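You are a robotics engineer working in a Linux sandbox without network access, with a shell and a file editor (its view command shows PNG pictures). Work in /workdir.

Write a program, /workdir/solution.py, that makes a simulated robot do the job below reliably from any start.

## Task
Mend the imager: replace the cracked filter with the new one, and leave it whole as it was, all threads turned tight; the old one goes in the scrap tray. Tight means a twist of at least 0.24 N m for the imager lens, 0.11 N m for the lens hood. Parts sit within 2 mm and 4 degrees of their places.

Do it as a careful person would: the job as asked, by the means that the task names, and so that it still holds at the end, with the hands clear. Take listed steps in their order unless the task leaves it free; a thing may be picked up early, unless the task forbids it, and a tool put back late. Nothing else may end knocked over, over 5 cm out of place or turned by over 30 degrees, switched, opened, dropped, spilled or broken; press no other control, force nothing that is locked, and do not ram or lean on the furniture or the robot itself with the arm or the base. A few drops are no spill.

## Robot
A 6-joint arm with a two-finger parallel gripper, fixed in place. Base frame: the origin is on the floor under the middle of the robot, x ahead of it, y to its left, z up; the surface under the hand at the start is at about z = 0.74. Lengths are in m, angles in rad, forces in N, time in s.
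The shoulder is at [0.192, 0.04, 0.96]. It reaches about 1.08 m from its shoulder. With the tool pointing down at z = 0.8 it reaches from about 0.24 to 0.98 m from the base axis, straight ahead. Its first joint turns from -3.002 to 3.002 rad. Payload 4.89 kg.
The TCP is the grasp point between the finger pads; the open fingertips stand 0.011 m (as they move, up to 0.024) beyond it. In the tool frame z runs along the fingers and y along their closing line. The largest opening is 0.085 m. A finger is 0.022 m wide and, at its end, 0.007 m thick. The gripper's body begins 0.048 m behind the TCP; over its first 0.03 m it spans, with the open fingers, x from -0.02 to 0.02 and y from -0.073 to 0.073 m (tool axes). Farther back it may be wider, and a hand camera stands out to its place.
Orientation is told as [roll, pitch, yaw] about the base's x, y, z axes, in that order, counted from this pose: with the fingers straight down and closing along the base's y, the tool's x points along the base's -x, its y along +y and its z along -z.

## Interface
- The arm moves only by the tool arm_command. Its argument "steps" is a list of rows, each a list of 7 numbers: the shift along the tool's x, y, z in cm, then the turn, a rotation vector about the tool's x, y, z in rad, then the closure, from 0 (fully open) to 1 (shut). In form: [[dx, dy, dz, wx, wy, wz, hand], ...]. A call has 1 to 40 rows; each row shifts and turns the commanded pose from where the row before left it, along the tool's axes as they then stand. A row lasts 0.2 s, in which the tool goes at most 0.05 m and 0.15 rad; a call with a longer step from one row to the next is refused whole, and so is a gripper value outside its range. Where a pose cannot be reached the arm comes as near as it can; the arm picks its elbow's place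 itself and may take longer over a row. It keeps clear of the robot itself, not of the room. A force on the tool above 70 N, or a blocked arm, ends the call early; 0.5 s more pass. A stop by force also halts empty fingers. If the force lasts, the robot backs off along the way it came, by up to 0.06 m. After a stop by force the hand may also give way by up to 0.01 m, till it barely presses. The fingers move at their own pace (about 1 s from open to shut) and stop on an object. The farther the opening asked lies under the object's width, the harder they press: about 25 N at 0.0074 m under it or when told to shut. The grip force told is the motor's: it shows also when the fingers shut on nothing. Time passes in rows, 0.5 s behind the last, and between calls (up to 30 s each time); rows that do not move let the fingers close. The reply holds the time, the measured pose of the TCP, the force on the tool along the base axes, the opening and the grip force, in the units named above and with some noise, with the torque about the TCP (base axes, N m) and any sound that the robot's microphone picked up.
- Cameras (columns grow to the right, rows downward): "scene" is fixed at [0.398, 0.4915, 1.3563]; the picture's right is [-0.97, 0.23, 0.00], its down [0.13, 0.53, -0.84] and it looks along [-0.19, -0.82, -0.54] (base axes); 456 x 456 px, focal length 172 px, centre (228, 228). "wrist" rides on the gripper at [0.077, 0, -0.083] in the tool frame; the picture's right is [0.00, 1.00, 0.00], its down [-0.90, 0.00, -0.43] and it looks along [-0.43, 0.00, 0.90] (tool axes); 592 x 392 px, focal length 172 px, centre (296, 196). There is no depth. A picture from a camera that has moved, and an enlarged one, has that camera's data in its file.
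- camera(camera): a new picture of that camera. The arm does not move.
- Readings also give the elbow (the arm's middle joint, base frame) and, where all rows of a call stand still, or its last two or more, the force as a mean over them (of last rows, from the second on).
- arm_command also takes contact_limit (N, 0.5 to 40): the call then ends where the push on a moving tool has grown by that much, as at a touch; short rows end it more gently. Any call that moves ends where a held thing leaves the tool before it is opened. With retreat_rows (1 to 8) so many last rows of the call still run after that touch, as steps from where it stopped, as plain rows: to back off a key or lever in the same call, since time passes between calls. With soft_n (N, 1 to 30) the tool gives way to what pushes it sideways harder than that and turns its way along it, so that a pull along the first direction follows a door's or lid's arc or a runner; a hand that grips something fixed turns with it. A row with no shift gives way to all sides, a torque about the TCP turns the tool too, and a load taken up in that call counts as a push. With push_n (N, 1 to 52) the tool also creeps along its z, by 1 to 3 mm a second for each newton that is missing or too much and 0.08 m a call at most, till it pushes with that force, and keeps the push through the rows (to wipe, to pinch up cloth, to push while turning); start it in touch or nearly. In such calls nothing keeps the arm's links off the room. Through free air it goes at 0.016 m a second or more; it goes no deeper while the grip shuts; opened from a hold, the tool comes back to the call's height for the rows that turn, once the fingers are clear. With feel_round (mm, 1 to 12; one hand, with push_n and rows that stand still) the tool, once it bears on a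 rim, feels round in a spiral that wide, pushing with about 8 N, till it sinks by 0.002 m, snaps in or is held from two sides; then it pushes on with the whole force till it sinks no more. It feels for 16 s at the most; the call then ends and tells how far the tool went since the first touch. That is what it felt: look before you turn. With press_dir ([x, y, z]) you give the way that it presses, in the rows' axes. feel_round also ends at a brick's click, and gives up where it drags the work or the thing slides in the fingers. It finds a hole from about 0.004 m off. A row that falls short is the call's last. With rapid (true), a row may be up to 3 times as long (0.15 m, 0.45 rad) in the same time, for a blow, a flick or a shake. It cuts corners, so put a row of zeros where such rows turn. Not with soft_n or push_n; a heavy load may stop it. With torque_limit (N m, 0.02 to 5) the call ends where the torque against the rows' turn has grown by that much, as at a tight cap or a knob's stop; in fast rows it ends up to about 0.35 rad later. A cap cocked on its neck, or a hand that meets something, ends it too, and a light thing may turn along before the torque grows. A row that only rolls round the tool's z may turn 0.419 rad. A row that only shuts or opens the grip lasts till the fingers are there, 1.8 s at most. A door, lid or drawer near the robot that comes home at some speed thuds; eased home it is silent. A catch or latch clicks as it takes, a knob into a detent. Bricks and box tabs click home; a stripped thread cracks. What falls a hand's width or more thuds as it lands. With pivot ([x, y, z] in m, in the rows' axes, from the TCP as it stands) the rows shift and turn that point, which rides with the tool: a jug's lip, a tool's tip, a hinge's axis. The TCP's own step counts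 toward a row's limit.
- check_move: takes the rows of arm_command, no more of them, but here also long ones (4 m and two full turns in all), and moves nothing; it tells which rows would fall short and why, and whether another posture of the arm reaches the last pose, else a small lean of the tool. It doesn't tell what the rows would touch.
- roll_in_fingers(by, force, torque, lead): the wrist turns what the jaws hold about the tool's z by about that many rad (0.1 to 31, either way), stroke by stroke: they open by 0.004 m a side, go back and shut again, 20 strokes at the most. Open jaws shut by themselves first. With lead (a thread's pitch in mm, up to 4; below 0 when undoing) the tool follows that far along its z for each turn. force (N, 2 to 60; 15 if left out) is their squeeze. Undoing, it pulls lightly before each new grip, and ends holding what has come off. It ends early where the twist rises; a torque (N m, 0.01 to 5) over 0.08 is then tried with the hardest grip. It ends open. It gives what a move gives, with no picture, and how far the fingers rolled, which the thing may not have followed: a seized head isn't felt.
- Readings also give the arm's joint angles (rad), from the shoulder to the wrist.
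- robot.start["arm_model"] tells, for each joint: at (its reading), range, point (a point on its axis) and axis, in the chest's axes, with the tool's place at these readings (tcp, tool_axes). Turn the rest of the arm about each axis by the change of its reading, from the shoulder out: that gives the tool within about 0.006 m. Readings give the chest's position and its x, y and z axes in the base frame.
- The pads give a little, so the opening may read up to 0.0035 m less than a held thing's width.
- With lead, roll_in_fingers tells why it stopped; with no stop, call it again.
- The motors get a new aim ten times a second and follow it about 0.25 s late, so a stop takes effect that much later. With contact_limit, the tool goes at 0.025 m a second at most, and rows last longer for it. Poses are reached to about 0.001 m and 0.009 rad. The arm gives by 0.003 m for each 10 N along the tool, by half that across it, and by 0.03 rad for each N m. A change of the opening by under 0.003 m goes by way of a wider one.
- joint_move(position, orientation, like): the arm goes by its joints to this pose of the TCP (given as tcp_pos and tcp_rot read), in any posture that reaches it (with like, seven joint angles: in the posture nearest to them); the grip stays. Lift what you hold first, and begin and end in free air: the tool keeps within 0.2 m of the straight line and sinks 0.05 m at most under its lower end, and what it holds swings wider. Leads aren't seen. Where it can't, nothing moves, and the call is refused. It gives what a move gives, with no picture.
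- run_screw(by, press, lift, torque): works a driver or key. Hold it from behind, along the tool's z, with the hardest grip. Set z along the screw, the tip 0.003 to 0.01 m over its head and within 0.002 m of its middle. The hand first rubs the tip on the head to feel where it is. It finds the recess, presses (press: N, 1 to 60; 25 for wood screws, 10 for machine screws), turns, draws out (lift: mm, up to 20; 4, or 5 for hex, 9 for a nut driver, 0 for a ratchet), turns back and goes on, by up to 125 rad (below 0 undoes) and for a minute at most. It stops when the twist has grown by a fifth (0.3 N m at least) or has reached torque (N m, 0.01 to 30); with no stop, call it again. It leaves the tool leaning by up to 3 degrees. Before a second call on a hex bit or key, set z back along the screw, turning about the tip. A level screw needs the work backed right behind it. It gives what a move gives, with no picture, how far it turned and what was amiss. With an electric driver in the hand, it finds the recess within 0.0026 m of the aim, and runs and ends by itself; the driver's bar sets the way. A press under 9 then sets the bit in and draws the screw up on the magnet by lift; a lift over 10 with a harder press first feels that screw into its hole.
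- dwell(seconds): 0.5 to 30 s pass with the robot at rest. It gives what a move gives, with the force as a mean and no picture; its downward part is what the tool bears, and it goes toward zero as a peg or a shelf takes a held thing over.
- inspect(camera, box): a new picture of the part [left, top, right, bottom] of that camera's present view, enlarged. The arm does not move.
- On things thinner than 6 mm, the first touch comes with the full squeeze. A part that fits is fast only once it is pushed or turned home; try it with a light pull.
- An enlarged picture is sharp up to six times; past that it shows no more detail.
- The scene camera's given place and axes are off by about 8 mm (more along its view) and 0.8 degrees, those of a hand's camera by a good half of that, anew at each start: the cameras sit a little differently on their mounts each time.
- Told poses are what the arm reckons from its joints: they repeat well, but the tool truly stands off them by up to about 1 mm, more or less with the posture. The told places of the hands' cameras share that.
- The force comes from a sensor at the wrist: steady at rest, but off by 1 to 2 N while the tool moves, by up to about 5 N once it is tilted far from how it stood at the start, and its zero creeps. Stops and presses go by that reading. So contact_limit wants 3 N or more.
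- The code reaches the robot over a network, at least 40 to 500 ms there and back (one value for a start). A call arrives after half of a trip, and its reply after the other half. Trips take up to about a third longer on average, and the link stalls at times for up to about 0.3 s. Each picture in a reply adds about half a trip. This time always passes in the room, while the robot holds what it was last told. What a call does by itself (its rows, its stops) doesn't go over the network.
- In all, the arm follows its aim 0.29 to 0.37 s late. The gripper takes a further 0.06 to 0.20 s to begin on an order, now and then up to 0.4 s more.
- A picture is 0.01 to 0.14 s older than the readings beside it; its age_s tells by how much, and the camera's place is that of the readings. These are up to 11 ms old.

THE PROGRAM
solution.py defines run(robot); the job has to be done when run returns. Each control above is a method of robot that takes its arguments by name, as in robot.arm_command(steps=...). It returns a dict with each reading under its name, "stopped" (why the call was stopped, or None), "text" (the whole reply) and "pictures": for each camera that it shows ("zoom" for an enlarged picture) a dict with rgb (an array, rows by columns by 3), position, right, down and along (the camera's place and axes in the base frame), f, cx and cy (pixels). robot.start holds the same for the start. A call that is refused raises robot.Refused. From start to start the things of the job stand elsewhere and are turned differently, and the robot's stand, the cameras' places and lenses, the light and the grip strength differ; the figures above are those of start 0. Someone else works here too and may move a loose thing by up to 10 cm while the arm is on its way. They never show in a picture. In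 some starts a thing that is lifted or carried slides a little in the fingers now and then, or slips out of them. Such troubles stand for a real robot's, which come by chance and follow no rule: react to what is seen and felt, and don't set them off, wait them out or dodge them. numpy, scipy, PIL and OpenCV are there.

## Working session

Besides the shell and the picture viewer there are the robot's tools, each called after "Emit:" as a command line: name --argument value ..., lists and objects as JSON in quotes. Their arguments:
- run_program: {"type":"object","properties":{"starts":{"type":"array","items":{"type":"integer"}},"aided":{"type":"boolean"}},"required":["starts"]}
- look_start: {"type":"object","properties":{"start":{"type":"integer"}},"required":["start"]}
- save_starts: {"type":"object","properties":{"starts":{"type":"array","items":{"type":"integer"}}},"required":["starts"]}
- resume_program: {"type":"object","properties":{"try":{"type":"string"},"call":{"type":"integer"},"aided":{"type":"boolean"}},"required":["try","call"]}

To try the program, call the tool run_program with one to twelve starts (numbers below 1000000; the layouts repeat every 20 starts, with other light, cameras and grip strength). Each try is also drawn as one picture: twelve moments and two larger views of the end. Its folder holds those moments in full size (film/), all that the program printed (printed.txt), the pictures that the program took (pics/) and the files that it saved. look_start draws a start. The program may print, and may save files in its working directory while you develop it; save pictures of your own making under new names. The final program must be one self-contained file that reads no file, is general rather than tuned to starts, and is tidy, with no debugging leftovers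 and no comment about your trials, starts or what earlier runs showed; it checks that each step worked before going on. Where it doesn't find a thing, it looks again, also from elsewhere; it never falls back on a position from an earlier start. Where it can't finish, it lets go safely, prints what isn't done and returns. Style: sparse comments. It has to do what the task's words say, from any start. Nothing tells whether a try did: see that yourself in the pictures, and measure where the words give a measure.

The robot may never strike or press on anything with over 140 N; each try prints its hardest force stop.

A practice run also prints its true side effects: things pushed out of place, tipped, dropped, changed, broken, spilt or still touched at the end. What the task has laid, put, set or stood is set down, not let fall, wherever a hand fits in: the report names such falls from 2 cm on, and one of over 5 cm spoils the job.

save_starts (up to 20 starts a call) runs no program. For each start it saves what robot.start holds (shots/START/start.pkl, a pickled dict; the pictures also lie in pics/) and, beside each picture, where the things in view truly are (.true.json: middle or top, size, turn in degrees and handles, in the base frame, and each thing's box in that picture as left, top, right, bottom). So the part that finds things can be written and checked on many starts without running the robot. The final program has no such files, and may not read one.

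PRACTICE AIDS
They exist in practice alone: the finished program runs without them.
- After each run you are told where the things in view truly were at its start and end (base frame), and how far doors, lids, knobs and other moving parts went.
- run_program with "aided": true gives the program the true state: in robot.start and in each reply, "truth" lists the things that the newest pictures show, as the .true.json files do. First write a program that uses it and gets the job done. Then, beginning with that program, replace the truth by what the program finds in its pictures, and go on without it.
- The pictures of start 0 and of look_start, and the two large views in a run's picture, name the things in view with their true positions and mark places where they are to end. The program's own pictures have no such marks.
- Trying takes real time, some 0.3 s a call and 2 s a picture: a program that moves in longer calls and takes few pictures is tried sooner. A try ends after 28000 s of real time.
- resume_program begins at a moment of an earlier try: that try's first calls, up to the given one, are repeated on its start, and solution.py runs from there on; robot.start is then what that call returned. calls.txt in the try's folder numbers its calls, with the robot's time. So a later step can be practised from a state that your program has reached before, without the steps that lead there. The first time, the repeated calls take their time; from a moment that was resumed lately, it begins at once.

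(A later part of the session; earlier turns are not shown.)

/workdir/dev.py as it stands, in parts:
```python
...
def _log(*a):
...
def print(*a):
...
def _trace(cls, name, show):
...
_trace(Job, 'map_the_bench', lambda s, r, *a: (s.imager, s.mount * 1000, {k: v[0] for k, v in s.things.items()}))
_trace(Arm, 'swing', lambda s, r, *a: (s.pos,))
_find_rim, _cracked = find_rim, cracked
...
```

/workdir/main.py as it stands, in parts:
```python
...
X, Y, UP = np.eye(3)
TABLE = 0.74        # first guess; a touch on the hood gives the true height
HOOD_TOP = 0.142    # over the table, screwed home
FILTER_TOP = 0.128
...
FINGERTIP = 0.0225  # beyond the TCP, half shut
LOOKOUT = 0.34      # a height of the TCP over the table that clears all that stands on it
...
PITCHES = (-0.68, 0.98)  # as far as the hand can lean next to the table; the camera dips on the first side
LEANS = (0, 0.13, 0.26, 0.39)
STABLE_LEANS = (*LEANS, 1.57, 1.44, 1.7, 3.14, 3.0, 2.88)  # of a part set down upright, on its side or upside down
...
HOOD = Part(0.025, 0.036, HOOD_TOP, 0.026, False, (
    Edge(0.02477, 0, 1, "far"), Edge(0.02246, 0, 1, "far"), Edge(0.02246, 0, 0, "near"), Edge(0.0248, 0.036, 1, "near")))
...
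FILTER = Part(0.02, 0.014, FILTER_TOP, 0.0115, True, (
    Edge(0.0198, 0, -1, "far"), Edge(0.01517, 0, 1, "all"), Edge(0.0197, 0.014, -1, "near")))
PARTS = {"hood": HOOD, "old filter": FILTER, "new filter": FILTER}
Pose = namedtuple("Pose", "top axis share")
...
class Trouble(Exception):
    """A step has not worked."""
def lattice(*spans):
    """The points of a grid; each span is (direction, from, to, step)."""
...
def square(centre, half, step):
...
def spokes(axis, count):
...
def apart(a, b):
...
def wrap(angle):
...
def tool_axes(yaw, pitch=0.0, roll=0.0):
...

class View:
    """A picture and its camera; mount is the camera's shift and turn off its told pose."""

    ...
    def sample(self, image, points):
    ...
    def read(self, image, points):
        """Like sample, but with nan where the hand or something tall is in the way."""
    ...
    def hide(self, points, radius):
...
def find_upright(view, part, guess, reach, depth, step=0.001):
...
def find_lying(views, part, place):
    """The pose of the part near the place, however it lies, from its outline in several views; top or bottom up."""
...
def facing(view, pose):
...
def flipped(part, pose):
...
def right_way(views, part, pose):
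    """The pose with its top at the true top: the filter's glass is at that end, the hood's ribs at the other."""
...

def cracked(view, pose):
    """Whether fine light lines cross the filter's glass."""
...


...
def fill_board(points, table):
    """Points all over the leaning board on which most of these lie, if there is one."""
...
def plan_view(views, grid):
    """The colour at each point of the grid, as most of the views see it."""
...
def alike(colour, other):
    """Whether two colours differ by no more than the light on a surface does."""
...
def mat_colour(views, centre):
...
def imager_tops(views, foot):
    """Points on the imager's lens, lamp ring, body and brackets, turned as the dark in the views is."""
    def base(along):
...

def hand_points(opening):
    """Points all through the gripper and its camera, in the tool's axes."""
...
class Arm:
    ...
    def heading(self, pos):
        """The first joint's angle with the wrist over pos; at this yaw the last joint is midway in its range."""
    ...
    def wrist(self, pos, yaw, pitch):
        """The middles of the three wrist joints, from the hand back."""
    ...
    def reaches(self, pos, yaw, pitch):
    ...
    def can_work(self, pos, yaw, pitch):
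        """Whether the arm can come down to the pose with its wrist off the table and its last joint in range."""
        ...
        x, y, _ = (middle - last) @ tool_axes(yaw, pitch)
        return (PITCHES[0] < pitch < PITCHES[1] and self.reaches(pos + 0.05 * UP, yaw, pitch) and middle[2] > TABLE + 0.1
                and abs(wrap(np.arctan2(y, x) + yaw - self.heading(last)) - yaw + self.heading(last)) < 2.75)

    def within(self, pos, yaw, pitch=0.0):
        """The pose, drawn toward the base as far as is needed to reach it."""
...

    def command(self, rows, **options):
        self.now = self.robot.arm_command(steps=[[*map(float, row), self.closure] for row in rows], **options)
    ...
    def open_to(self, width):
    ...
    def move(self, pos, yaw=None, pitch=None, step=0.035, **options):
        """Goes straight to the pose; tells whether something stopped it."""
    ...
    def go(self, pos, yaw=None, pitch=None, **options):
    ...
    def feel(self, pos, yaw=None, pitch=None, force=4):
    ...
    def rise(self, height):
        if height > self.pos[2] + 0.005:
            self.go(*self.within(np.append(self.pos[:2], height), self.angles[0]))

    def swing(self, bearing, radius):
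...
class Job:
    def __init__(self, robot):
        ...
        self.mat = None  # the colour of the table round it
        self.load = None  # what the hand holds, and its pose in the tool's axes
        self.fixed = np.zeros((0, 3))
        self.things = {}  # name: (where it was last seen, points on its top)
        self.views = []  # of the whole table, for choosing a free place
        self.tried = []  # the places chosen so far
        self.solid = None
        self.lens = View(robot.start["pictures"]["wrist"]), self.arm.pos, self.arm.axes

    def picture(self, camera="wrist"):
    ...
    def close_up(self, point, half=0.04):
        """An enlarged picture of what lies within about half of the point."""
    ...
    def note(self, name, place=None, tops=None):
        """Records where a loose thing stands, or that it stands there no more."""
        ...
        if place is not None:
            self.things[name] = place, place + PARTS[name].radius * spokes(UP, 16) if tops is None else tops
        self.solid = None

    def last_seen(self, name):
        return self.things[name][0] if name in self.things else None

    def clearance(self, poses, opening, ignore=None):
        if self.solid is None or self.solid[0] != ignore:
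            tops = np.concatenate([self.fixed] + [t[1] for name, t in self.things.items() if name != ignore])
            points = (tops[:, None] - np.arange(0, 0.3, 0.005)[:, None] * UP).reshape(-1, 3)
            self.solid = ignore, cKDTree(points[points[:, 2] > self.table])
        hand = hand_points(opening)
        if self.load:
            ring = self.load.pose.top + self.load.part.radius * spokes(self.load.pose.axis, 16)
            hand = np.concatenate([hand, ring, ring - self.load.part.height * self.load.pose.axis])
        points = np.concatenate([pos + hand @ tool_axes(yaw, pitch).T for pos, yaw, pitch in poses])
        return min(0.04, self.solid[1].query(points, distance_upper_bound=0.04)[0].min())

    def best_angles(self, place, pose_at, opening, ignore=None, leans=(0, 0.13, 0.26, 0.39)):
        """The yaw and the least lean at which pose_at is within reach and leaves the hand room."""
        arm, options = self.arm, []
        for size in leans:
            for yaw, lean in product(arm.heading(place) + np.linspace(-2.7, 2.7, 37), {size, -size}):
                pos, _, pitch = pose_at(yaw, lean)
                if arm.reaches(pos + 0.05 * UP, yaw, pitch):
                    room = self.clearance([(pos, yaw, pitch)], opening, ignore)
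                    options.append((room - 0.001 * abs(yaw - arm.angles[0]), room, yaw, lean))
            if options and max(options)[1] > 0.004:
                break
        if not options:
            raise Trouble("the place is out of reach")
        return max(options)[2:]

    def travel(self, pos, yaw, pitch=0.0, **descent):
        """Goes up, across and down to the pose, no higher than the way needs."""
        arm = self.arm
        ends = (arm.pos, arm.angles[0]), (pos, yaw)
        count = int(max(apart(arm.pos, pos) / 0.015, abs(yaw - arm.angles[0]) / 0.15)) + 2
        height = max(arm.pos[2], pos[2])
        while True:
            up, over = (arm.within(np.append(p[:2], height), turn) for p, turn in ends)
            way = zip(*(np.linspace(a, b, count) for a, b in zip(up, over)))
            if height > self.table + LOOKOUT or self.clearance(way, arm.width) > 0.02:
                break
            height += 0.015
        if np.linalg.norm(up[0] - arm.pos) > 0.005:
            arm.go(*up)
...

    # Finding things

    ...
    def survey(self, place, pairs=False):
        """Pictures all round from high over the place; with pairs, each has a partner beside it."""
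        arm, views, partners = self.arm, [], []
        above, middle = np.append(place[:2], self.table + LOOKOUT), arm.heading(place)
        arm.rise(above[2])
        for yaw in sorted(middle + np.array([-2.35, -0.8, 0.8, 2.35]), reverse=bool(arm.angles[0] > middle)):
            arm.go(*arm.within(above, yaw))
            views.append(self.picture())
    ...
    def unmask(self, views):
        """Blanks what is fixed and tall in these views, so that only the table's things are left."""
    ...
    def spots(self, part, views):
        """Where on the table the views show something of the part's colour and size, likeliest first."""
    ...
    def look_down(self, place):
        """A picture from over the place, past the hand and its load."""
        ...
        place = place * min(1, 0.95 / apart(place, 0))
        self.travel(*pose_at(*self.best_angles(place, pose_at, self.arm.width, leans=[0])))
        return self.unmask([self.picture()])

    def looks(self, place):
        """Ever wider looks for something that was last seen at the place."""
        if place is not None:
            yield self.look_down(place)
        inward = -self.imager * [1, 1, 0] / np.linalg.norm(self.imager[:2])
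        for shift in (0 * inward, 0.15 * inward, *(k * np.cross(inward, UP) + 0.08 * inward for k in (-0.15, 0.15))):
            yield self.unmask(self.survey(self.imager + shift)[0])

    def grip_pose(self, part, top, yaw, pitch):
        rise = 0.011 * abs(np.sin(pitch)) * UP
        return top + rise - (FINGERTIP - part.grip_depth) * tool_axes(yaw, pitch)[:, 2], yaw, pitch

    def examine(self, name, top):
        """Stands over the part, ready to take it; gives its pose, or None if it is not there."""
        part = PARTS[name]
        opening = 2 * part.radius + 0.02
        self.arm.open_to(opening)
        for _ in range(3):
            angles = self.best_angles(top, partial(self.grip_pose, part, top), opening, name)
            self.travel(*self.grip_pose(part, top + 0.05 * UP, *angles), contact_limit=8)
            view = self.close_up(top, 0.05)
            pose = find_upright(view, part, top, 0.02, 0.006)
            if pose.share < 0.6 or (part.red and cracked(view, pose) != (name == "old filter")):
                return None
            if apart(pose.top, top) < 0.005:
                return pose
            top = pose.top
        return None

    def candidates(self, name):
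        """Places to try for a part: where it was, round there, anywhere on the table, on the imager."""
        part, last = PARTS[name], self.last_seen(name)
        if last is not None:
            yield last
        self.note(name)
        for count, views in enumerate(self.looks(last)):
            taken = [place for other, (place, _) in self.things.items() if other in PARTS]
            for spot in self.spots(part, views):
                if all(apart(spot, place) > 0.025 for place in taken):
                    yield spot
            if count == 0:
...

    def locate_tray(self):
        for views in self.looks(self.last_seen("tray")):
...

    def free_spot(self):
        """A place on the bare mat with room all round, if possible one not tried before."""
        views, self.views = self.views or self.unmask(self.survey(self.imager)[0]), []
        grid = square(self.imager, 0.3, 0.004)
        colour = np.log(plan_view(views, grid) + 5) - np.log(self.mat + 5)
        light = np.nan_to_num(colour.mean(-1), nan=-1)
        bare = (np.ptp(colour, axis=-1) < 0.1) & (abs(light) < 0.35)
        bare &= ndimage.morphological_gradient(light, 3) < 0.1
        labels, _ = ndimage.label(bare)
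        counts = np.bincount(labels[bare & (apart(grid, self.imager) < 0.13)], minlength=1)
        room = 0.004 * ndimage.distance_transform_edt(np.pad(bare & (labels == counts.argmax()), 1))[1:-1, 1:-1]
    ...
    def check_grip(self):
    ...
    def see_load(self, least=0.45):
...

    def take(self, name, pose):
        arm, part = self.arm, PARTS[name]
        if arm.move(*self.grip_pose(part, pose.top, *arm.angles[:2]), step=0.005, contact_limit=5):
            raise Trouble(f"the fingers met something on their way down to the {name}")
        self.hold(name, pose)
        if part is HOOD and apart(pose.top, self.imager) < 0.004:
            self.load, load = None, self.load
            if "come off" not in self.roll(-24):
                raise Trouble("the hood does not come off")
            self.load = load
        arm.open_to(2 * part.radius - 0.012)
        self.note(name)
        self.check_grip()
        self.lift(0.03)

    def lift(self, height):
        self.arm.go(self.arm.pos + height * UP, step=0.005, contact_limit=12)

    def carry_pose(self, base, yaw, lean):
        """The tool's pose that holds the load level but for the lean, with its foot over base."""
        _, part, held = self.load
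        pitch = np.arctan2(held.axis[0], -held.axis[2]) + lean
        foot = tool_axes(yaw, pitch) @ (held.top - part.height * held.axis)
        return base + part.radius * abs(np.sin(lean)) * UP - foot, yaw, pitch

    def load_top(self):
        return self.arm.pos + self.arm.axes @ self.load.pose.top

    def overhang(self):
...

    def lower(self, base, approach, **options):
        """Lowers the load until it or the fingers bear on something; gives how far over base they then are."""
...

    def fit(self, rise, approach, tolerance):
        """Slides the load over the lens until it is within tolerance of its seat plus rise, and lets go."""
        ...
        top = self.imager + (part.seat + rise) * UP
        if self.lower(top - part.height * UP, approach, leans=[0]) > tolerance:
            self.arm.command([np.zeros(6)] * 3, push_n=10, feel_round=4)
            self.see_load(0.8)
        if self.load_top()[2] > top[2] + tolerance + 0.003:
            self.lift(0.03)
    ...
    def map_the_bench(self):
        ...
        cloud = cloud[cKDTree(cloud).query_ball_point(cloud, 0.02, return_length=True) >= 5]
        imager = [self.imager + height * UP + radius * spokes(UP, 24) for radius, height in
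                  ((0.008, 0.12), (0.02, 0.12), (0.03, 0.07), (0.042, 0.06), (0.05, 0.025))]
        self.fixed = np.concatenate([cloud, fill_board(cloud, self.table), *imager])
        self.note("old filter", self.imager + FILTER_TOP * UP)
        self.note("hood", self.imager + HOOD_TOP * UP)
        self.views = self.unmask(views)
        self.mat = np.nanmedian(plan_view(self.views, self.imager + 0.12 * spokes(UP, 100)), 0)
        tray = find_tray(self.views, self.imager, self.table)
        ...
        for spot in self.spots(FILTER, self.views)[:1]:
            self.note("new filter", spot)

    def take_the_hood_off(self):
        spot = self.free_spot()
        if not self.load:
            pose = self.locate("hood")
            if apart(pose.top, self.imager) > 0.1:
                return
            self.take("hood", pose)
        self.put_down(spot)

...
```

```bash
cd /workdir && cat > edit2.py <<'E'
s=open('main.py').read()
def rep(a,b,count=1):
    global s
    assert s.count(a)==count,(s.count(a),a)
    s=s.replace(a,b)
def between(a,b,new):
    global s
    i=s.index(a); j=s.index(b,i)
    s=s[:i]+new+s[j:]

rep('''        return (PITCHES[0] < pitch < PITCHES[1] and self.reaches(pos + 0.05 * UP, yaw, pitch) and middle[2] > TABLE + 0.1
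                and abs(wrap(np.arctan2(y, x) + yaw - self.heading(last)) - yaw + self.heading(last)) < 2.75)
''','''        return (PITCHES[0] < pitch < PITCHES[1] and self.reaches(pos + 0.05 * UP, yaw, pitch)
                and middle[2] > TABLE + 0.1 and abs(np.arctan2(y, x)) < 2.75)
''')
rep('''            self.go(*self.within(np.append(self.pos[:2], height), self.angles[0]))
''','''            self.go(*self.within(np.append(self.pos[:2], height), self.angles[0]))
''')
rep('''        self.tried = []  # the places chosen so far
''','''        self.tried = []  # the places chosen so far
        self.choice = None  # the latest place and tool axes chosen for working
        self.shunned = []  # such choices that ended in trouble
''')

between('    def clearance(','    # Finding things','''    def clearance(self, poses, opening, ignore=None):
        if self.solid is None or self.solid[0] != ignore:
            tops = np.concatenate([self.fixed] + [t[1] for name, t in self.things.items() if name != ignore])
            points = (tops[:, None] - np.arange(0, 0.3, 0.005)[:, None] * UP).reshape(-1, 3)
            self.solid = ignore, cKDTree(points[points[:, 2] > self.table])
        hand, poses, nearest = hand_points(opening), list(poses), self.solid[1].query
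        if self.load:
            ring = self.load.pose.top + self.load.part.radius * spokes(self.load.pose.axis, 16)
            hand = np.concatenate([hand, ring, ring - self.load.part.height * self.load.pose.axis])
        points = np.concatenate([pos + hand @ tool_axes(yaw, pitch).T for pos, yaw, pitch in poses])
        joints = np.concatenate([self.arm.wrist(*pose) for pose in poses])
        return min(0.04, nearest(points, distance_upper_bound=0.04)[0].min(), nearest(joints)[0].min() - 0.06)

    def best_angles(self, place, pose_at, opening, leans, ignore=None):
        """The yaw and the first of the leans at which pose_at can be worked in and leaves the hand room."""
        arm, options = self.arm, []
        shunned = [axes for there, axes in self.shunned if apart(there, place) < 0.02]
        for size in leans:
            for yaw, lean in product(arm.heading(place) + np.linspace(-2.7, 2.7, 37), {size, -size}):
                pose = pose_at(yaw, lean)
                if pose and arm.can_work(*pose):
                    room, axes = self.clearance([pose], opening, ignore), tool_axes(*pose[1:])
                    if any(np.linalg.norm(axes - other) < 0.5 for other in shunned):
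                        room = min(room, 0.003) - 0.002
                    options.append((room - 0.001 * abs(yaw - arm.angles[0]), room, yaw, lean))
            if options and max(options)[1] > 0.004:
                break
        if not options:
            raise Trouble("the place is out of reach")
        angles = max(options)[2:]
        self.choice = place, tool_axes(*pose_at(*angles)[1:])
        return angles

    def travel(self, pos, yaw, pitch=0.0, **descent):
        """Goes up, across with the hand upright, and down to the pose, no higher than the way needs."""
        arm = self.arm
        here, (turn, lean, _) = arm.pos, arm.angles
        corners = (here, turn, lean), (here, turn, 0.0), (pos, yaw, 0.0), (pos, yaw, pitch)
        height = max(here[2], pos[2])
        while True:
            stops = [arm.within(np.append(p[:2], height), *angles) for p, *angles in corners]
            way = [pose for a, b in zip(stops, stops[1:]) for pose in between(a, b)]
            if height > self.table + LOOKOUT or self.clearance(way, arm.width) > 0.02:
                break
            height += 0.015
        for stop in stops:
            if not arm.is_at(*stop):
                arm.go(*stop)
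        if not arm.is_at(pos, yaw, pitch):
            arm.go(pos, yaw, pitch, **descent)

''')
rep('''class View:
''','''def between(a, b):
    """Tool poses, each of position, yaw and pitch, in small steps from a to b."""
    count = int(max(np.linalg.norm(b[0] - a[0]) / 0.015, abs(b[1] - a[1]) / 0.15, abs(b[2] - a[2]) / 0.1)) + 2
    return zip(*(np.linspace(start, end, count) for start, end in zip(a, b)))


class View:
''')
rep('''    def command(self, rows''','''    def is_at(self, pos, yaw, pitch):
        return np.linalg.norm(self.pos - pos) < 0.004 and abs(self.angles[:2] - (yaw, pitch)).max() < 0.02

    def yaws_round(self, pos):
        """Four yaws for looking at a place from all sides, the nearest first."""
        middle = self.heading(pos)
        return sorted(middle + np.array([-2.35, -0.8, 0.8, 2.35]), reverse=bool(self.angles[0] > middle))

    def command(self, rows''')
rep('''        above, middle = np.append(place[:2], self.table + LOOKOUT), arm.heading(place)
        arm.rise(above[2])
        for yaw in sorted(middle + np.array([-2.35, -0.8, 0.8, 2.35]), reverse=bool(arm.angles[0] > middle)):
''','''        above = np.append(place[:2], self.table + LOOKOUT)
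        arm.rise(above[2])
        for yaw in arm.yaws_round(place):
''')
rep('''self.arm.width, leans=[0])))''','''self.arm.width, [0])))''')

between('    def looks(','    def locate_tray','''    def looks(self, place):
        """Ever wider looks for something that was last seen at the place."""
        if place is not None:
            yield self.look_down(place)
        inward = -self.imager * [1, 1, 0] / np.linalg.norm(self.imager[:2])
        for shift in (0 * inward, 0.15 * inward, *(k * np.cross(inward, UP) + 0.08 * inward for k in (-0.15, 0.15))):
            self.views = self.unmask(self.survey(self.imager + shift)[0])
            yield self.views

    def hover(self, name, pose):
        """Stands over the part with open fingers, as nearly along its axis as there is room for."""
        part = PARTS[name]
        opening = 2 * part.radius + 0.02

        def pose_at(yaw, lean):
            back, aside, down = pose.axis @ tool_axes(yaw)
            return abs(aside) < 0.13 and grip_pose(part, pose, yaw, wrap(np.arctan2(-back, -down) + lean))

        self.arm.open_to(opening)
        pos, yaw, pitch = pose_at(*self.best_angles(pose.top, pose_at, opening, np.arange(0, np.pi, 0.13), name))
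        self.travel(pos + 0.05 * UP, yaw, pitch, contact_limit=8)

    def examine(self, name, top):
        """The pose of the part if it stands upright about there, with the hand over it; else None."""
        part, pose = PARTS[name], Pose(top, UP, 0.0)
        for _ in range(3):
            self.hover(name, pose)
            view, guess = self.close_up(pose.top, 0.05), pose.top
            pose = find_upright(view, part, guess, 0.02, 0.006)
            if pose.share < 0.6 or right_way([view], part, pose).axis[2] < 0 or mistaken([view], name, pose):
                return None
            if apart(pose.top, guess) < 0.005:
                return pose
        return None

    def study(self, name, place):
        """The pose of the part if it lies about there, in whatever way; else None."""
        arm, part, views = self.arm, PARTS[name], []
        arm.open_to(0.085)
        for yaw in arm.yaws_round(place):
            stands = (arm.within(np.append(place[:2], self.table + height) + 0.04 * tool_axes(yaw)[:, 0], yaw)
                      for height in np.arange(0.19, LOOKOUT, 0.025))
            self.travel(*max(stands, key=lambda stand: min(0.025, self.clearance([stand], 0.085))))
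            views.append(self.close_up(place, 0.065))
        pose = right_way(views, part, find_lying(views, part, place))
        if pose.share < 0.5 or mistaken(views, name, pose):
            return None
        return flipped(part, pose) if name == "old filter" and pose.axis[2] < 0 else pose

    def candidates(self, name, last):
        """Places to try for a part: round where it was, anywhere on the table, on the imager."""
        part = PARTS[name]
        for count, views in enumerate(self.looks(last)):
            taken = [place for other, (place, _) in self.things.items() if other in PARTS]
            for spot in self.spots(part, views):
                if all(apart(spot, place) > 0.025 for place in taken):
                    yield spot
            if count == 0:
                yield self.imager + part.seat * UP

    def locate(self, name):
        """Finds the part and leaves the hand over it, ready to take it."""
        last = self.last_seen(name)
        pose = None if last is None else self.examine(name, last)
        if not pose:
            self.note(name)
            pose = next(filter(None, (self.study(name, place) for place in self.candidates(name, last))), None)
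            if not pose:
                raise Trouble(f"the {name} is not to be seen")
            self.note(name, pose.top, np.concatenate(rims(PARTS[name], pose)))
            self.hover(name, pose)
        return pose

''')
rep('''def cracked(view, pose):''','''def mistaken(views, name, pose):
    """Whether a filter whose glass shows is the other one."""
    view = max(views, key=lambda view: abs(facing(view, pose)))
    return PARTS[name].red and abs(facing(view, pose)) > 0.6 and cracked(view, pose) != (name == "old filter")


def cracked(view, pose):''')
rep('''def hand_points(opening):''','''def rims(part, pose):
    ring = pose.top + part.radius * spokes(pose.axis, 16)
    return ring, ring - part.height * pose.axis


def sag(part, axis):
    """How far under its middle the part's lowest point is."""
    return part.radius * np.linalg.norm(axis[:2]) + part.height / 2 * abs(axis[2])


def grip_pose(part, pose, yaw, pitch):
    """The tool's pose with the fingertips past the part's middle, but off what it lies on."""
    past = part.grip_depth - part.height / 2 + 0.004 * abs(np.sin(pitch))
    rise = max(0.0, past * np.cos(pitch) + 0.011 * abs(np.sin(pitch)) + 0.0025 - sag(part, pose.axis))
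    middle = pose.top - part.height / 2 * pose.axis
    return middle + rise * UP - (FINGERTIP - past) * tool_axes(yaw, pitch)[:, 2], yaw, pitch


def hand_points(opening):''')
rep('''            ring = self.load.pose.top + self.load.part.radius * spokes(self.load.pose.axis, 16)
            hand = np.concatenate([hand, ring, ring - self.load.part.height * self.load.pose.axis])
''','''            hand = np.concatenate([hand, *rims(self.load.part, self.load.pose)])
''')

between('    def free_spot(','        labels, _ = ndimage.label(bare)','''    def free_spot(self):
        """A place on the bare mat with room all round, if possible one not tried before."""
        self.views = self.views or self.unmask(self.survey(self.imager)[0])
        grid = square(self.imager, 0.3, 0.004)
        colour = plan_view(self.views, grid)
        light = np.nan_to_num(np.log(colour + 5).mean(-1))
        bare = alike(colour, self.mat) & (ndimage.morphological_gradient(light, 3) < 0.1)
        for place, _ in self.things.values():
            bare &= apart(grid, place) > 0.03
''')
rep('''            self.load = None
            self.note(name, np.append(self.arm.pos[:2], self.table + part.height))
''','''            self.load = None
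''')

between('    def take(','    def lift(','''    def take(self, name, pose):
        arm, part = self.arm, PARTS[name]
        grip = grip_pose(part, pose, *arm.angles[:2])
        if arm.move(*grip, step=0.005, contact_limit=5):
            if arm.pos[2] - grip[0][2] > 0.55 * part.grip_depth:
                raise Trouble(f"the fingers met something on their way down to the {name}")
            arm.go(arm.pos + 0.001 * UP)
        if part is HOOD and apart(pose.top, self.imager) < 0.004 and "come off" not in self.roll(-24):
            raise Trouble("the hood does not come off")
        self.hold(name, pose)
        arm.open_to(2 * part.radius - 0.012)
        self.note(name)
        self.check_grip()
        self.lift(0.03)

    def fetch(self, name):
        """Gets the part into the fingers with its top toward the hand; a fallen one is turned up grip by grip."""
        for _ in range(5):
            if not self.load:
                self.take(name, self.locate(name))
            if -self.load.pose.axis[2] > np.cos(0.44):
                return
            self.park()
        raise Trouble(f"the {name} cannot be turned upright")

''')
between('    def carry_pose(','    def load_top','''    def carry_pose(self, base, yaw, lean):
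        """The tool's pose that holds the load upright but for the lean, resting on base."""
        _, part, held = self.load
        pitch = wrap(np.arctan2(held.axis[0], -held.axis[2]) + lean)
        middle, axis = np.array([held.top - part.height / 2 * held.axis, held.axis]) @ tool_axes(yaw, pitch).T
        return base + sag(part, axis) * UP - middle, yaw, pitch

''')
between('    def lower(','    def fit(','''    def lower(self, base, approach, leans):
        """Lowers the load until it or the fingers bear on something; gives how far over base they then are."""
        arm, (name, part, _) = self.arm, self.load
        angles = self.best_angles(base, partial(self.carry_pose, base + approach * UP), 2 * part.radius + 0.012, leans)
        self.travel(*self.carry_pose(base + (approach + 0.03) * UP, *angles))
        for gap in (0.012, 0.004):
            if not self.see_load():
                self.park()
                raise Trouble(f"the {name} did not show between the fingers, and is to be gripped anew")
            near = base + (approach + gap + self.overhang()) * UP
            if arm.move(*self.carry_pose(near, *angles), step=0.004, contact_limit=4):
                break
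        else:
            if not arm.feel(*self.carry_pose(base - 0.007 * UP, *angles)):
                raise Trouble(f"the {name} met nothing to stand on")
        self.see_load(0.8)
        return arm.pos[2] - self.carry_pose(base, *angles)[0][2] - self.overhang()

    def let_go(self):
        name, part, _ = self.load
        self.note(name, self.load_top())
        self.load = None
        self.arm.open_to(2 * part.radius + 0.012)

    def put_down(self, floor):
        if self.lower(floor, 0.003, LEANS) > 0.006:
            raise Trouble(f"something is in the way of the {self.load.name}")
        self.let_go()
        self.arm.go(self.arm.pos + 0.04 * UP)

    def park(self):
        """Sets the load down on the mat by touch, as nearly upright as the arm can turn it."""
        arm, (name, part, _), spot = self.arm, self.load, self.free_spot()
        angles = self.best_angles(spot, partial(self.carry_pose, spot + 0.004 * UP), 2 * part.radius + 0.012, STABLE_LEANS)
        pos, yaw, pitch = self.carry_pose(spot, *angles)
        self.travel(pos + 0.04 * UP, yaw, pitch)
        touched = arm.feel(pos - 0.025 * UP)
        self.check_grip()
        if not touched or arm.pos[2] > pos[2] + 0.02:
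            raise Trouble(f"the {name} did not come down on the mat")
        self.let_go()
        self.note(name, spot + part.height * UP)
        arm.go(arm.pos + 0.05 * UP)

''')
rep("approach, leans=[0]) > tolerance","approach, [0]) > tolerance")

between('        imager = [self.imager + height','        self.note("old filter"','''        self.fixed = np.concatenate([cloud, fill_board(cloud, self.table), imager_tops(views, self.imager)])
''')
rep('''np.nanmedian(plan_view(self.views, self.imager + 0.12 * spokes(UP, 100)), 0)''','mat_colour(self.views, self.imager)')
between('        if not self.load:\n            pose = self.locate("hood")','        self.put_down(spot)','''        self.fetch("hood")
''')
rep('''        if not self.load:
            self.take("old filter", self.locate("old filter"))
''','''        self.fetch("old filter")
''')
rep('''        if not self.load:
            self.take("new filter", self.locate("new filter"))
''','''        self.fetch("new filter")
''')
rep('''        if not self.load:
            self.take("hood", self.locate("hood"))
''','''        self.fetch("hood")
''')
rep('''        arm = self.arm
        arm.command([np.zeros(6)] * 3)
        if self.load:
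            with suppress(Trouble):
                self.check_grip()
                return self.lift(0.03)
''','''        arm, self.views = self.arm, []
        if self.choice:
            self.shunned.append(self.choice)
        arm.command([np.zeros(6)] * 3)
        if self.load:
            with suppress(Trouble):
                self.check_grip()
                return self.lift(0.03)
''')
open('main.py','w').write(s)
E
python3 edit2.py && python3 -m pyflakes main.py 2>/dev/null; grep -n "def between" -A6 main.py | head; cat > t_d.py <<'E'
from t_a import *
import glob,os
ims=[]
for d in sorted(os.path.basename(x) for x in glob.glob('runs/01[89]_*')):
    P,im,m=load(d)
    W=[n for n in P if P[n]['kind']=='wrist']; Z=[n for n in P if P[n]['kind']=='zoom']
    cal=[n for n in Z if n+2 in Z][0]
    S=[n for n in W if n<cal][-8:]
    views=[View(P[n],m) for n in S[::2]]
    t=time.time(); tops=imager_tops(views,im); t=time.time()-t
    a=tops[13]-tops[0]
    yaw=[x['yaw'] for x in P[S[0]]['truth'] if x['name']=='lamp ring']
    for v in views: v.hide(tops,0.012)
    print(d,round(np.degrees(np.arctan2(a[1],a[0]))%180),np.array(yaw)%180,mat_colour(views,im),np.nanmedian(plan_view(views, im + 0.12 * spokes(UP, 100)), 0),round(t,2))
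E
python3 t_d.py
```

```text
85:def between(a, b):
86-    """Tool poses, each of position, yaw and pitch, in small steps from a to b."""
87-    count = int(max(np.linalg.norm(b[0] - a[0]) / 0.015, abs(b[1] - a[1]) / 0.15, abs(b[2] - a[2]) / 0.1)) + 2
88-    return zip(*(np.linspace(start, end, count) for start, end in zip(a, b)))
89-
90-
91-class View:
018_start61 93 [90.] [102.0673 103.5145 102.1747] [101.4832 103.0206 101.1875] 0.02
018_start63 90 [90.] [ 96.28   103.3753 104.3976] [ 95.9399 102.9262 104.3031] 0.02
018_start64 87 [90.] [117.6705 118.6843 113.1807] [118.1642 118.7215 112.0596] 0.02
018_start69 90 [90.] [109.8599 115.1128 119.172 ] [111.8135 117.2634 120.301 ] 0.02
018_start71 90 [90.] [97.6406 99.5116 96.9541] [ 98.1583 100.281   97.3322] 0.02
018_start77 87 [90.] [111.3305 105.3716  96.3613] [110.3947 103.7153  95.0976] 0.02
019_start100 177 [0.] [116.1077 120.6401 120.8476] [115.7206 119.9518 119.4984] 0.02
019_start102 90 [90.] [103.4803  99.5651  92.5087] [103.9403 100.0985  92.7371] 0.02
019_start105 87 [90.] [108.0005 116.0303 121.3391] [107.0618 114.4801 119.3404] 0.02
019_start106 90 [90.] [115.7288 117.7859 117.0859] [116.0021 117.8311 116.1428] 0.02
019_start108 90 [90.] [92.8328 93.6322 96.1415] [92.6556 92.6847 95.0112] 0.02
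019_start111 90 [90.] [82.9966 84.2474 84.0262] [83.2983 84.8085 84.5829] 0.02
019_start112 90 [90.] [92.2487 91.5486 84.5061] [92.8685 91.6061 76.4228] 0.02
019_start113 90 [90.] [92.3976 95.1002 98.0633] [89.5284 91.6474 93.6877] 0.02
019_start114 90 [90.] [ 99.2855 103.6785 101.3335] [ 98.7292 103.1102 101.7552] 0.02
019_start115 90 [90.] [87.6142 90.9605 91.7009] [88.9738 92.2025 92.8536] 0.02
019_start116 87 [90.] [104.2303 106.0999 101.3165] [105.1524 107.389  102.8942] 0.02
019_start118 90 [90.] [112.9761 106.7652  99.6531] [112.9887 106.6324  98.9345] 0.02
```

```bash
cd /workdir && cat > edit3.py <<'E'
s=open('main.py').read()
def rep(a,b,count=1):
    global s
    assert s.count(a)==count,(s.count(a),a)
    s=s.replace(a,b)
def between(a,b,new):
    global s
    i=s.index(a); j=s.index(b,i)
    s=s[:i]+new+s[j:]
rep('''    def last_seen(''','''    def note_part(self, name, pose):
        part = PARTS[name]
        self.note(name, middle_of(part, pose) + sag(part, pose.axis) * UP, np.concatenate(rims(part, pose)))

    def last_seen(''')
rep('''            self.things[name] = place, place + PARTS[name].radius * spokes(UP, 16) if tops is None else tops
''','''            self.things[name] = place, tops
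''')
rep('self.note(name, pose.top, np.concatenate(rims(PARTS[name], pose)))','self.note_part(name, pose)')
rep('self.note(name, self.load_top())','self.note_part(name, self.load_pose())')
rep('''        self.note(name, spot + part.height * UP)
''','')
rep('''    def load_top(self):
        return self.arm.pos + self.arm.axes @ self.load.pose.top
''','''    def load_pose(self):
        top, axis, share = self.load.pose
        return Pose(self.arm.pos + self.arm.axes @ top, self.arm.axes @ axis, share)
''')
rep('self.load_top()[2]','self.load_pose().top[2]')
rep('''def sag(part''','''def middle_of(part, pose):
    return pose.top - part.height / 2 * pose.axis


def sag(part''')
rep('''    middle = pose.top - part.height / 2 * pose.axis
    return middle + rise''','''    return middle_of(part, pose) + rise''')
rep('np.array([held.top - part.height / 2 * held.axis, held.axis])','np.array([middle_of(part, held), held.axis])')
rep('self.note("old filter", self.imager + FILTER_TOP * UP)','self.note_part("old filter", Pose(self.imager + FILTER_TOP * UP, UP, 1.0))')
rep('self.note("hood", self.imager + HOOD_TOP * UP)','self.note_part("hood", Pose(top, UP, 1.0))'.replace('Pose(top','Pose(self.imager + HOOD_TOP * UP'))
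rep('self.note("new filter", spot)','self.note_part("new filter", Pose(spot, UP, 0.0))')
rep('''        name, part, _ = self.load
        self.note_part''','''        name, part, _ = self.load
        self.note_part''')
open('main.py','w').write(s)

d=open('dev.py').read()
d=d.replace("_trace(Arm, 'swing'","""_trace(Job, 'study', lambda s, r, *a: (a[0], a[1], r))
_trace(Job, 'take', lambda s, r, *a: (a[0], s.load.pose.axis, s.arm.angles, s.arm.width, 'grip', s.arm.now['grasp_force']))
_trace(Job, 'park', lambda s, r, *a: (s.arm.angles,))
_find_lying = find_lying
def find_lying(views, part, place):
    r = _find_lying(views, part, place); _log('lying', 'F' if part.red else 'H', place, middle_of(part, r), r.axis, round(np.degrees(np.arccos(r.axis[2]))), round(r.share, 2)); return r
_trace(Arm, 'swing'""")
open('dev.py','w').write(d)
E
python3 edit3.py; cat > devdrop.py <<'E'


# ---- deliberate drops, for practising the recovery ----
_lower, _DROPS, _RNG = Job.lower, {}, []
def _lower_or_drop(s, base, approach, leans):
    if not _RNG: _RNG.append(np.random.default_rng(int(abs(s.mount[3]) * 1e8)))
    rng, key = _RNG[0], (s.load.name, apart(base, s.imager) < 0.01)
    _DROPS[key] = _DROPS.get(key, 0) + 1
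    if _DROPS[key] > (2 if s.load.part.red else 1):
        return _lower(s, base, approach, leans)
    other = base if not key[1] else s.arm.pos
    if apart(other, s.imager) < 0.05: other = s.imager + [0, -0.1, 0]
    way = (other - s.imager) * [1, 1, 0] / apart(other, s.imager)
    r = rng.choice([rng.uniform(0.012, 0.05), rng.uniform(0.05, 0.13)])
    pos = s.imager + way * r + [*rng.uniform(-0.015, 0.015, 2), 0.17 + s.load.part.height / 2]
    pitch = rng.uniform(-0.2, 0.2) if r < 0.05 else rng.uniform(0.3, 0.95)
    yaw = s.arm.heading(pos) + rng.uniform(-1.5, 1.5)
    s.travel(*s.arm.within(pos, yaw, pitch))
    _log('DROP', s.load.name, round(r, 3), round(pitch, 2))
    s.arm.open_to(0.07); s.arm.command([np.zeros(6)] * 6); s.arm.open_to(0.02)
    s.choice = None
    s.check_grip()
Job.lower = _lower_or_drop
E
cat main.py dev.py devdrop.py > solution.py; python3 -c "import solution"; df -h /workdir | tail -1; du -sh runs; cat > t_e.py <<'E'
from t_c import *
import main
for d in sorted(os.path.basename(x) for x in glob.glob('runs/01[89]_*')):
    P,im,m=load(d); s=d+' '
    for n,k,top,axis,share in rims(d):
        if share<0.8 or P[n]['w']<0.055 or n<50: continue
        v=View(P[n],m); pose=Pose(top,axis,share); part=FILTER if k=='F' else HOOD
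        s+=f" {k}{n}:{right_way([v],part,pose).axis[2]:.0f}"
        if k=='F':
            pose=right_way([v],part,pose)
            a, b = spokes(pose.axis, 4)[:2]
            grid = lattice((a, -0.016, 0.016, 0.00025), (b, -0.016, 0.016, 0.00025))
            glass = v.sample(cv2.GaussianBlur(v.rgb[..., 1], (0, 0), 0.8), pose.top - 0.002 * pose.axis + grid)
            lines = cv2.morphologyEx(np.nan_to_num(glass), cv2.MORPH_TOPHAT, np.ones((9, 9)))
            s+=f"/{np.percentile(lines[np.linalg.norm(grid, axis=-1) < 0.008], 95):.0f}"
    print(s)
E
python3 t_e.py
```

```text
/dev/vda        252G  3.4G   78G   5% /
2.0G	runs
018_start61  H57:1 F79:1/129 F103:1/1 F105:1/1 H123:1
018_start63  H56:1 F78:1/149 F102:1/4 F118:1/4 H137:1
018_start64  H56:1 F78:1/151 F102:1/1 H121:1
018_start69  H56:1 F78:1/145 F102:1/2 H121:1
018_start71  H51:1 H53:1 H55:1 F99:1/151 F123:1/3 H142:1 H144:1
018_start77  H56:1 F78:1/124 F102:1/2 H121:1
019_start100  H56:1 F78:1/150 F99:1/2 H117:1
019_start102  H57:1 F79:1/132 F100:1/1 H126:1
019_start105  H55:1 F77:1/119 F98:1/3 F100:1/3 H119:1
019_start106  H56:1 F78:1/159 F106:1/1 H125:1
019_start108  H57:1 F79:1/131 F100:1/1 F102:1/1 H121:1
019_start111  H55:1 F77:1/132 F98:1/1 F109:1/1 H128:1
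019_start112  H50:1 H52:1 H54:1
019_start113  F77:1/124 F98:1/3 H117:1
019_start114  H56:1 F78:1/114 F99:1/1 H120:1
019_start115  H57:1 F79:1/128
019_start116  H56:1 F78:1/132 F99:1/1 F118:-1/1
019_start118  H56:1 F78:1/151 F99:1/3 H118:1
```

Emit:
run_program --starts '[200,201,202,205]' --aided true

```text
start 200: the program ran to its end; ended at 791 s after 379 calls; force stops 0; side effects: ir cracked on the floor; ir cracked was dropped, not set down; picture: runs/020_start200/film.png
truly, at the start (base frame, m): new filter middle [0.237, -0.527, 0.747], turned 93.0 degrees; lamp ring middle [0.485, -0.544, 0.803], turned -180.0 degrees; imager lens middle [0.485, -0.544, 0.832], turned 180.0 degrees; lens hood middle [0.485, -0.544, 0.864], turned 180.0 degrees; cracked filter middle [0.485, -0.544, 0.861], turned 180.0 degrees; scrap tray inside top [0.66, -0.534, 0.744], turned 0.0 degrees; loan battery middle [0.183, -0.614, 0.753], turned -92.0 degrees; brown mailer left inner wall middle [0.093, -0.488, 0.741], turned to 0.0 degrees (shut 90.0, open 0.0); brown mailer left wall top middle [0.065, -0.488, 0.741], turned to -0.0 degrees (shut 90.0, open 0.0); brown mailer left back ear middle [0.03, -0.563, 0.741], turned to 0.0 degrees (shut 90.0, open 0.0); brown mailer left outer wall middle [0.037, -0.488, 0.741], turned to -0.0 degrees (shut 90.0, open 0.0); brown mailer left lid wing middle [0.022, -0.642, 0.741], turned to 0.0 degrees (shut 90.0, open 0.0)
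truly, at the end (base frame, m): new filter middle [0.237, -0.527, 0.747], turned 93.0 degrees; lamp ring middle [0.485, -0.544, 0.803], turned -180.0 degrees; imager lens middle [0.485, -0.544, 0.832], turned -180.0 degrees; lens hood middle [0.337, -0.448, 0.758], turned -151.0 degrees; cracked filter middle [-0.086, 1.58, 0.02], turned 167.0 degrees; scrap tray inside top [0.66, -0.534, 0.744], turned 0.0 degrees; scrap tray middle [0.66, -0.534, 0.753], turned -180.0 degrees
truly, parts that move: brown mailer left inner wall turns from 90 (shut) to 0 (open) degrees: 0 at the start, 0 to 0 on the way, 0 at the end; brown mailer left wall top turns from 90 (shut) to 0 (open) degrees: -0 at the start, -0 to -0 on the way, -0 at the end; brown mailer left back ear turns from 90 (shut) to 0 (open) degrees: 0 at the start, 0 to 0 on the way, 0 at the end; brown mailer left outer wall turns from 90 (shut) to 0 (open) degrees: -0 at the start, -0 to -0 on the way, -0 at the end; brown mailer left lid wing turns from 90 (shut) to 0 (open) degrees: 0 at the start, 0 to 0 on the way, 0 at the end; brown mailer left front ear turns from 90 (shut) to 0 (open) degrees: -0 at the start, -0 to -0 on the way, -0 at the end; brown mailer lid turns from 90 (shut) to 0 (open) degrees: -0 at the start, -0 to -0 on the way, -0 at the end; brown mailer back wall turns from 90 (shut) to 0 (open) degrees: -0 at the start, -0 to -0 on the way, -0 at the end
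Trouble while trying to take the hood off: the hood is not in the fingers
Trouble while trying to scrap the old filter: the old filter is not in the fingers
Trouble while trying to scrap the old filter: the old filter is not to be seen
Trouble while trying to scrap the old filter: the old filter is not to be seen
Trouble while trying to scrap the old filter: the old filter is not to be seen
Trouble while trying to scrap the old filter: the old filter is not to be seen
Not done: scrap the old filter; seat the new filter; screw the hood on

start 201: the program ran to its end; ended at 633 s after 332 calls; force stops 0; side effects: ir cracked on the floor; ir cracked was dropped, not set down; picture: runs/020_start201/film.png
truly, at the start (base frame, m): new filter middle [0.351, 0.449, 0.747], turned -72.0 degrees; lamp ring middle [0.444, 0.635, 0.803], turned -90.0 degrees; imager lens middle [0.444, 0.635, 0.832], turned -90.0 degrees; lens hood middle [0.444, 0.635, 0.864], turned -90.0 degrees; cracked filter middle [0.444, 0.635, 0.861], turned -90.0 degrees; scrap tray inside top [0.434, 0.81, 0.744], turned 90.0 degrees; brown mailer left front ear middle [0.313, 0.18, 0.741], turned to -0.0 degrees (shut 90.0, open 0.0); brown mailer left inner wall middle [0.388, 0.243, 0.741], turned to 0.0 degrees (shut 90.0, open 0.0)
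truly, at the end (base frame, m): new filter middle [0.351, 0.449, 0.747], turned -72.0 degrees; lamp ring middle [0.444, 0.635, 0.803], turned -90.0 degrees; imager lens middle [0.444, 0.635, 0.832], turned -90.0 degrees; lens hood middle [0.504, 0.479, 0.758], turned -126.0 degrees; scrap tray inside top [0.434, 0.81, 0.744], turned 90.0 degrees; scrap tray middle [0.434, 0.81, 0.753], turned -90.0 degrees
truly, parts that move: brown mailer left front ear turns from 90 (shut) to 0 (open) degrees: -0 at the start, -0 to -0 on the way, -0 at the end; brown mailer left inner wall turns from 90 (shut) to 0 (open) degrees: 0 at the start, 0 to 0 on the way, 0 at the end; brown mailer left wall top turns from 90 (shut) to 0 (open) degrees: -0 at the start, -0 to -0 on the way, -0 at the end; brown mailer left lid wing turns from 90 (shut) to 0 (open) degrees: 0 at the start, 0 to 0 on the way, 0 at the end; brown mailer left back ear turns from 90 (shut) to 0 (open) degrees: 0 at the start, 0 to 0 on the way, 0 at the end; brown mailer left outer wall turns from 90 (shut) to 0 (open) degrees: -0 at the start, -0 to -0 on the way, -0 at the end; brown mailer tuck flap turns from 90 (shut) to 0 (open) degrees: -0 at the start, -0 to -0 on the way, -0 at the end; brown mailer lid turns from 90 (shut) to 0 (open) degrees: -0 at the start, -0 to -0 on the way, -0 at the end
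Trouble while trying to take the hood off: the hood is not in the fingers
Trouble while trying to scrap the old filter: the old filter is not in the fingers
Trouble while trying to scrap the old filter: the old filter is not to be seen
Trouble while trying to scrap the old filter: the old filter is not to be seen
Trouble while trying to scrap the old filter: the old filter is not to be seen
Trouble while trying to scrap the old filter: the old filter is not to be seen
Not done: scrap the old filter; seat the new filter; screw the hood on

start 202: the program ran to its end; ended at 254 s after 116 calls; force stops 0; side effects: ir hood on the floor; picture: runs/020_start202/film.png
truly, at the start (base frame, m): new filter middle [0.49, 0.501, 0.747], turned -60.0 degrees; lamp ring middle [0.394, 0.635, 0.803], turned -90.0 degrees; imager lens middle [0.394, 0.635, 0.832], turned -90.0 degrees; lens hood middle [0.394, 0.635, 0.864], turned -90.0 degrees; cracked filter middle [0.394, 0.635, 0.861], turned -90.0 degrees
truly, at the end (base frame, m): new filter middle [0.49, 0.501, 0.747], turned -60.0 degrees; imager lens middle [0.394, 0.635, 0.832], turned -90.0 degrees; lens hood middle [-0.008, 0.274, 0.025], turned -112.0 degrees; cracked filter middle [0.394, 0.635, 0.861], turned -90.0 degrees; brown mailer left front ear middle [0.263, 0.18, 0.741], turned to -0.0 degrees (shut 90.0, open 0.0); brown mailer left inner wall middle [0.338, 0.243, 0.741], turned to 0.0 degrees (shut 90.0, open 0.0); brown mailer left wall top middle [0.338, 0.215, 0.741], turned to -0.0 degrees (shut 90.0, open 0.0); brown mailer left outer wall middle [0.338, 0.187, 0.741], turned to -0.0 degrees (shut 90.0, open 0.0); brown mailer left back ear middle [0.413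, 0.18, 0.741], turned to 0.0 degrees (shut 90.0, open 0.0); brown mailer front wall middle [0.261, 0.065, 0.741], turned to 0.0 degrees (shut 90.0, open 0.0); loan battery middle [0.464, 0.333, 0.753], turned -2.0 degrees; brown mailer middle [0.338, 0.065, 0.741], turned -90.0 degrees; brown mailer left lid wing middle [0.492, 0.172, 0.741], turned to 0.0 degrees (shut 90.0, open 0.0); brown mailer back wall middle [0.415, 0.065, 0.741], turned to -0.0 degrees (shut 90.0, open 0.0); brown mailer right front ear middle [0.263, -0.05, 0.741], turned to -0.0 degrees (shut 90.0, open 0.0); brown mailer lid middle [0.491, 0.065, 0.741], turned to -0.0 degrees (shut 90.0, open 0.0)
truly, parts that move: brown mailer left inner wall turns from 90 (shut) to 0 (open) degrees: 0 at the start, 0 to 0 on the way, 0 at the end; brown mailer left front ear turns from 90 (shut) to 0 (open) degrees: -0 at the start, -0 to -0 on the way, -0 at the end; brown mailer left wall top turns from 90 (shut) to 0 (open) degrees: -0 at the start, -0 to -0 on the way, -0 at the end; brown mailer left outer wall turns from 90 (shut) to 0 (open) degrees: -0 at the start, -0 to -0 on the way, -0 at the end; brown mailer left back ear turns from 90 (shut) to 0 (open) degrees: 0 at the start, 0 to 0 on the way, 0 at the end; brown mailer front wall turns from 90 (shut) to 0 (open) degrees: 0 at the start, 0 to 0 on the way, 0 at the end; brown mailer left lid wing turns from 90 (shut) to 0 (open) degrees: 0 at the start, 0 to 0 on the way, 0 at the end; brown mailer back wall turns from 90 (shut) to 0 (open) degrees: -0 at the start, -0 to -0 on the way, -0 at the end
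Trouble while trying to take the hood off: the hood is not in the fingers
Trouble while trying to take the hood off: the arm fell short of its aim
Trouble while trying to take the hood off: the arm fell short of its aim
Trouble while trying to take the hood off: the arm fell short of its aim
Trouble while trying to take the hood off: the arm fell short of its aim
Not done: take the hood off; scrap the old filter; seat the new filter; screw the hood on

start 205: the program ran to its end; ended at 1280 s after 575 calls; force stops 0; side effects: ir cracked was dropped, not set down; picture: runs/020_start205/film.png
truly, at the start (base frame, m): new filter middle [0.343, 0.37, 0.747], turned -79.0 degrees; lamp ring middle [0.494, 0.585, 0.803], turned -90.0 degrees; imager lens middle [0.494, 0.585, 0.832], turned -90.0 degrees; lens hood middle [0.494, 0.585, 0.864], turned -90.0 degrees; scrap tray inside top [0.484, 0.76, 0.744], turned 90.0 degrees
truly, at the end (base frame, m): new filter middle [0.343, 0.37, 0.747], turned -79.0 degrees; lamp ring middle [0.494, 0.585, 0.803], turned -90.0 degrees; imager lens middle [0.494, 0.585, 0.832], turned -90.0 degrees; lens hood middle [0.494, 0.429, 0.758], turned -48.0 degrees; cracked filter middle [0.503, 0.666, 0.751], turned -53.0 degrees; scrap tray inside top [0.484, 0.778, 0.744], turned 93.0 degrees; scrap tray middle [0.484, 0.778, 0.753], turned -87.0 degrees; leaflet middle [0.719, 0.564, 0.873], turned -76.0 degrees
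truly, parts that move: brown mailer left inner wall turns from 90 (shut) to 0 (open) degrees: 0 at the start, 0 to 0 on the way, 0 at the end; brown mailer left wall top turns from 90 (shut) to 0 (open) degrees: -0 at the start, -0 to -0 on the way, -0 at the end; brown mailer left back ear turns from 90 (shut) to 0 (open) degrees: 0 at the start, 0 to 0 on the way, 0 at the end; brown mailer left outer wall turns from 90 (shut) to 0 (open) degrees: -0 at the start, -0 to -0 on the way, -0 at the end; brown mailer left lid wing turns from 90 (shut) to 0 (open) degrees: 0 at the start, 0 to 0 on the way, 0 at the end; brown mailer left front ear turns from 90 (shut) to 0 (open) degrees: -0 at the start, -0 to -0 on the way, -0 at the end; brown mailer lid turns from 90 (shut) to 0 (open) degrees: -0 at the start, -0 to -0 on the way, -0 at the end; brown mailer back wall turns from 90 (shut) to 0 (open) degrees: -0 at the start, -0 to -0 on the way, -0 at the end
Trouble while trying to take the hood off: the hood is not in the fingers
Trouble while trying to take the hood off: stopped in row 1: the held thing left the tool; the commanded pose 
Trouble while trying to scrap the old filter: the old filter is not in the fingers
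Trouble while trying to scrap the old filter: the old filter is not to be seen
Trouble while trying to scrap the old filter: the old filter is not to be seen
Trouble while trying to scrap the old filter: the old filter is not to be seen
Trouble while trying to scrap the old filter: the old filter is not to be seen
Not done: scrap the old filter; seat the new filter; screw the hood on
```

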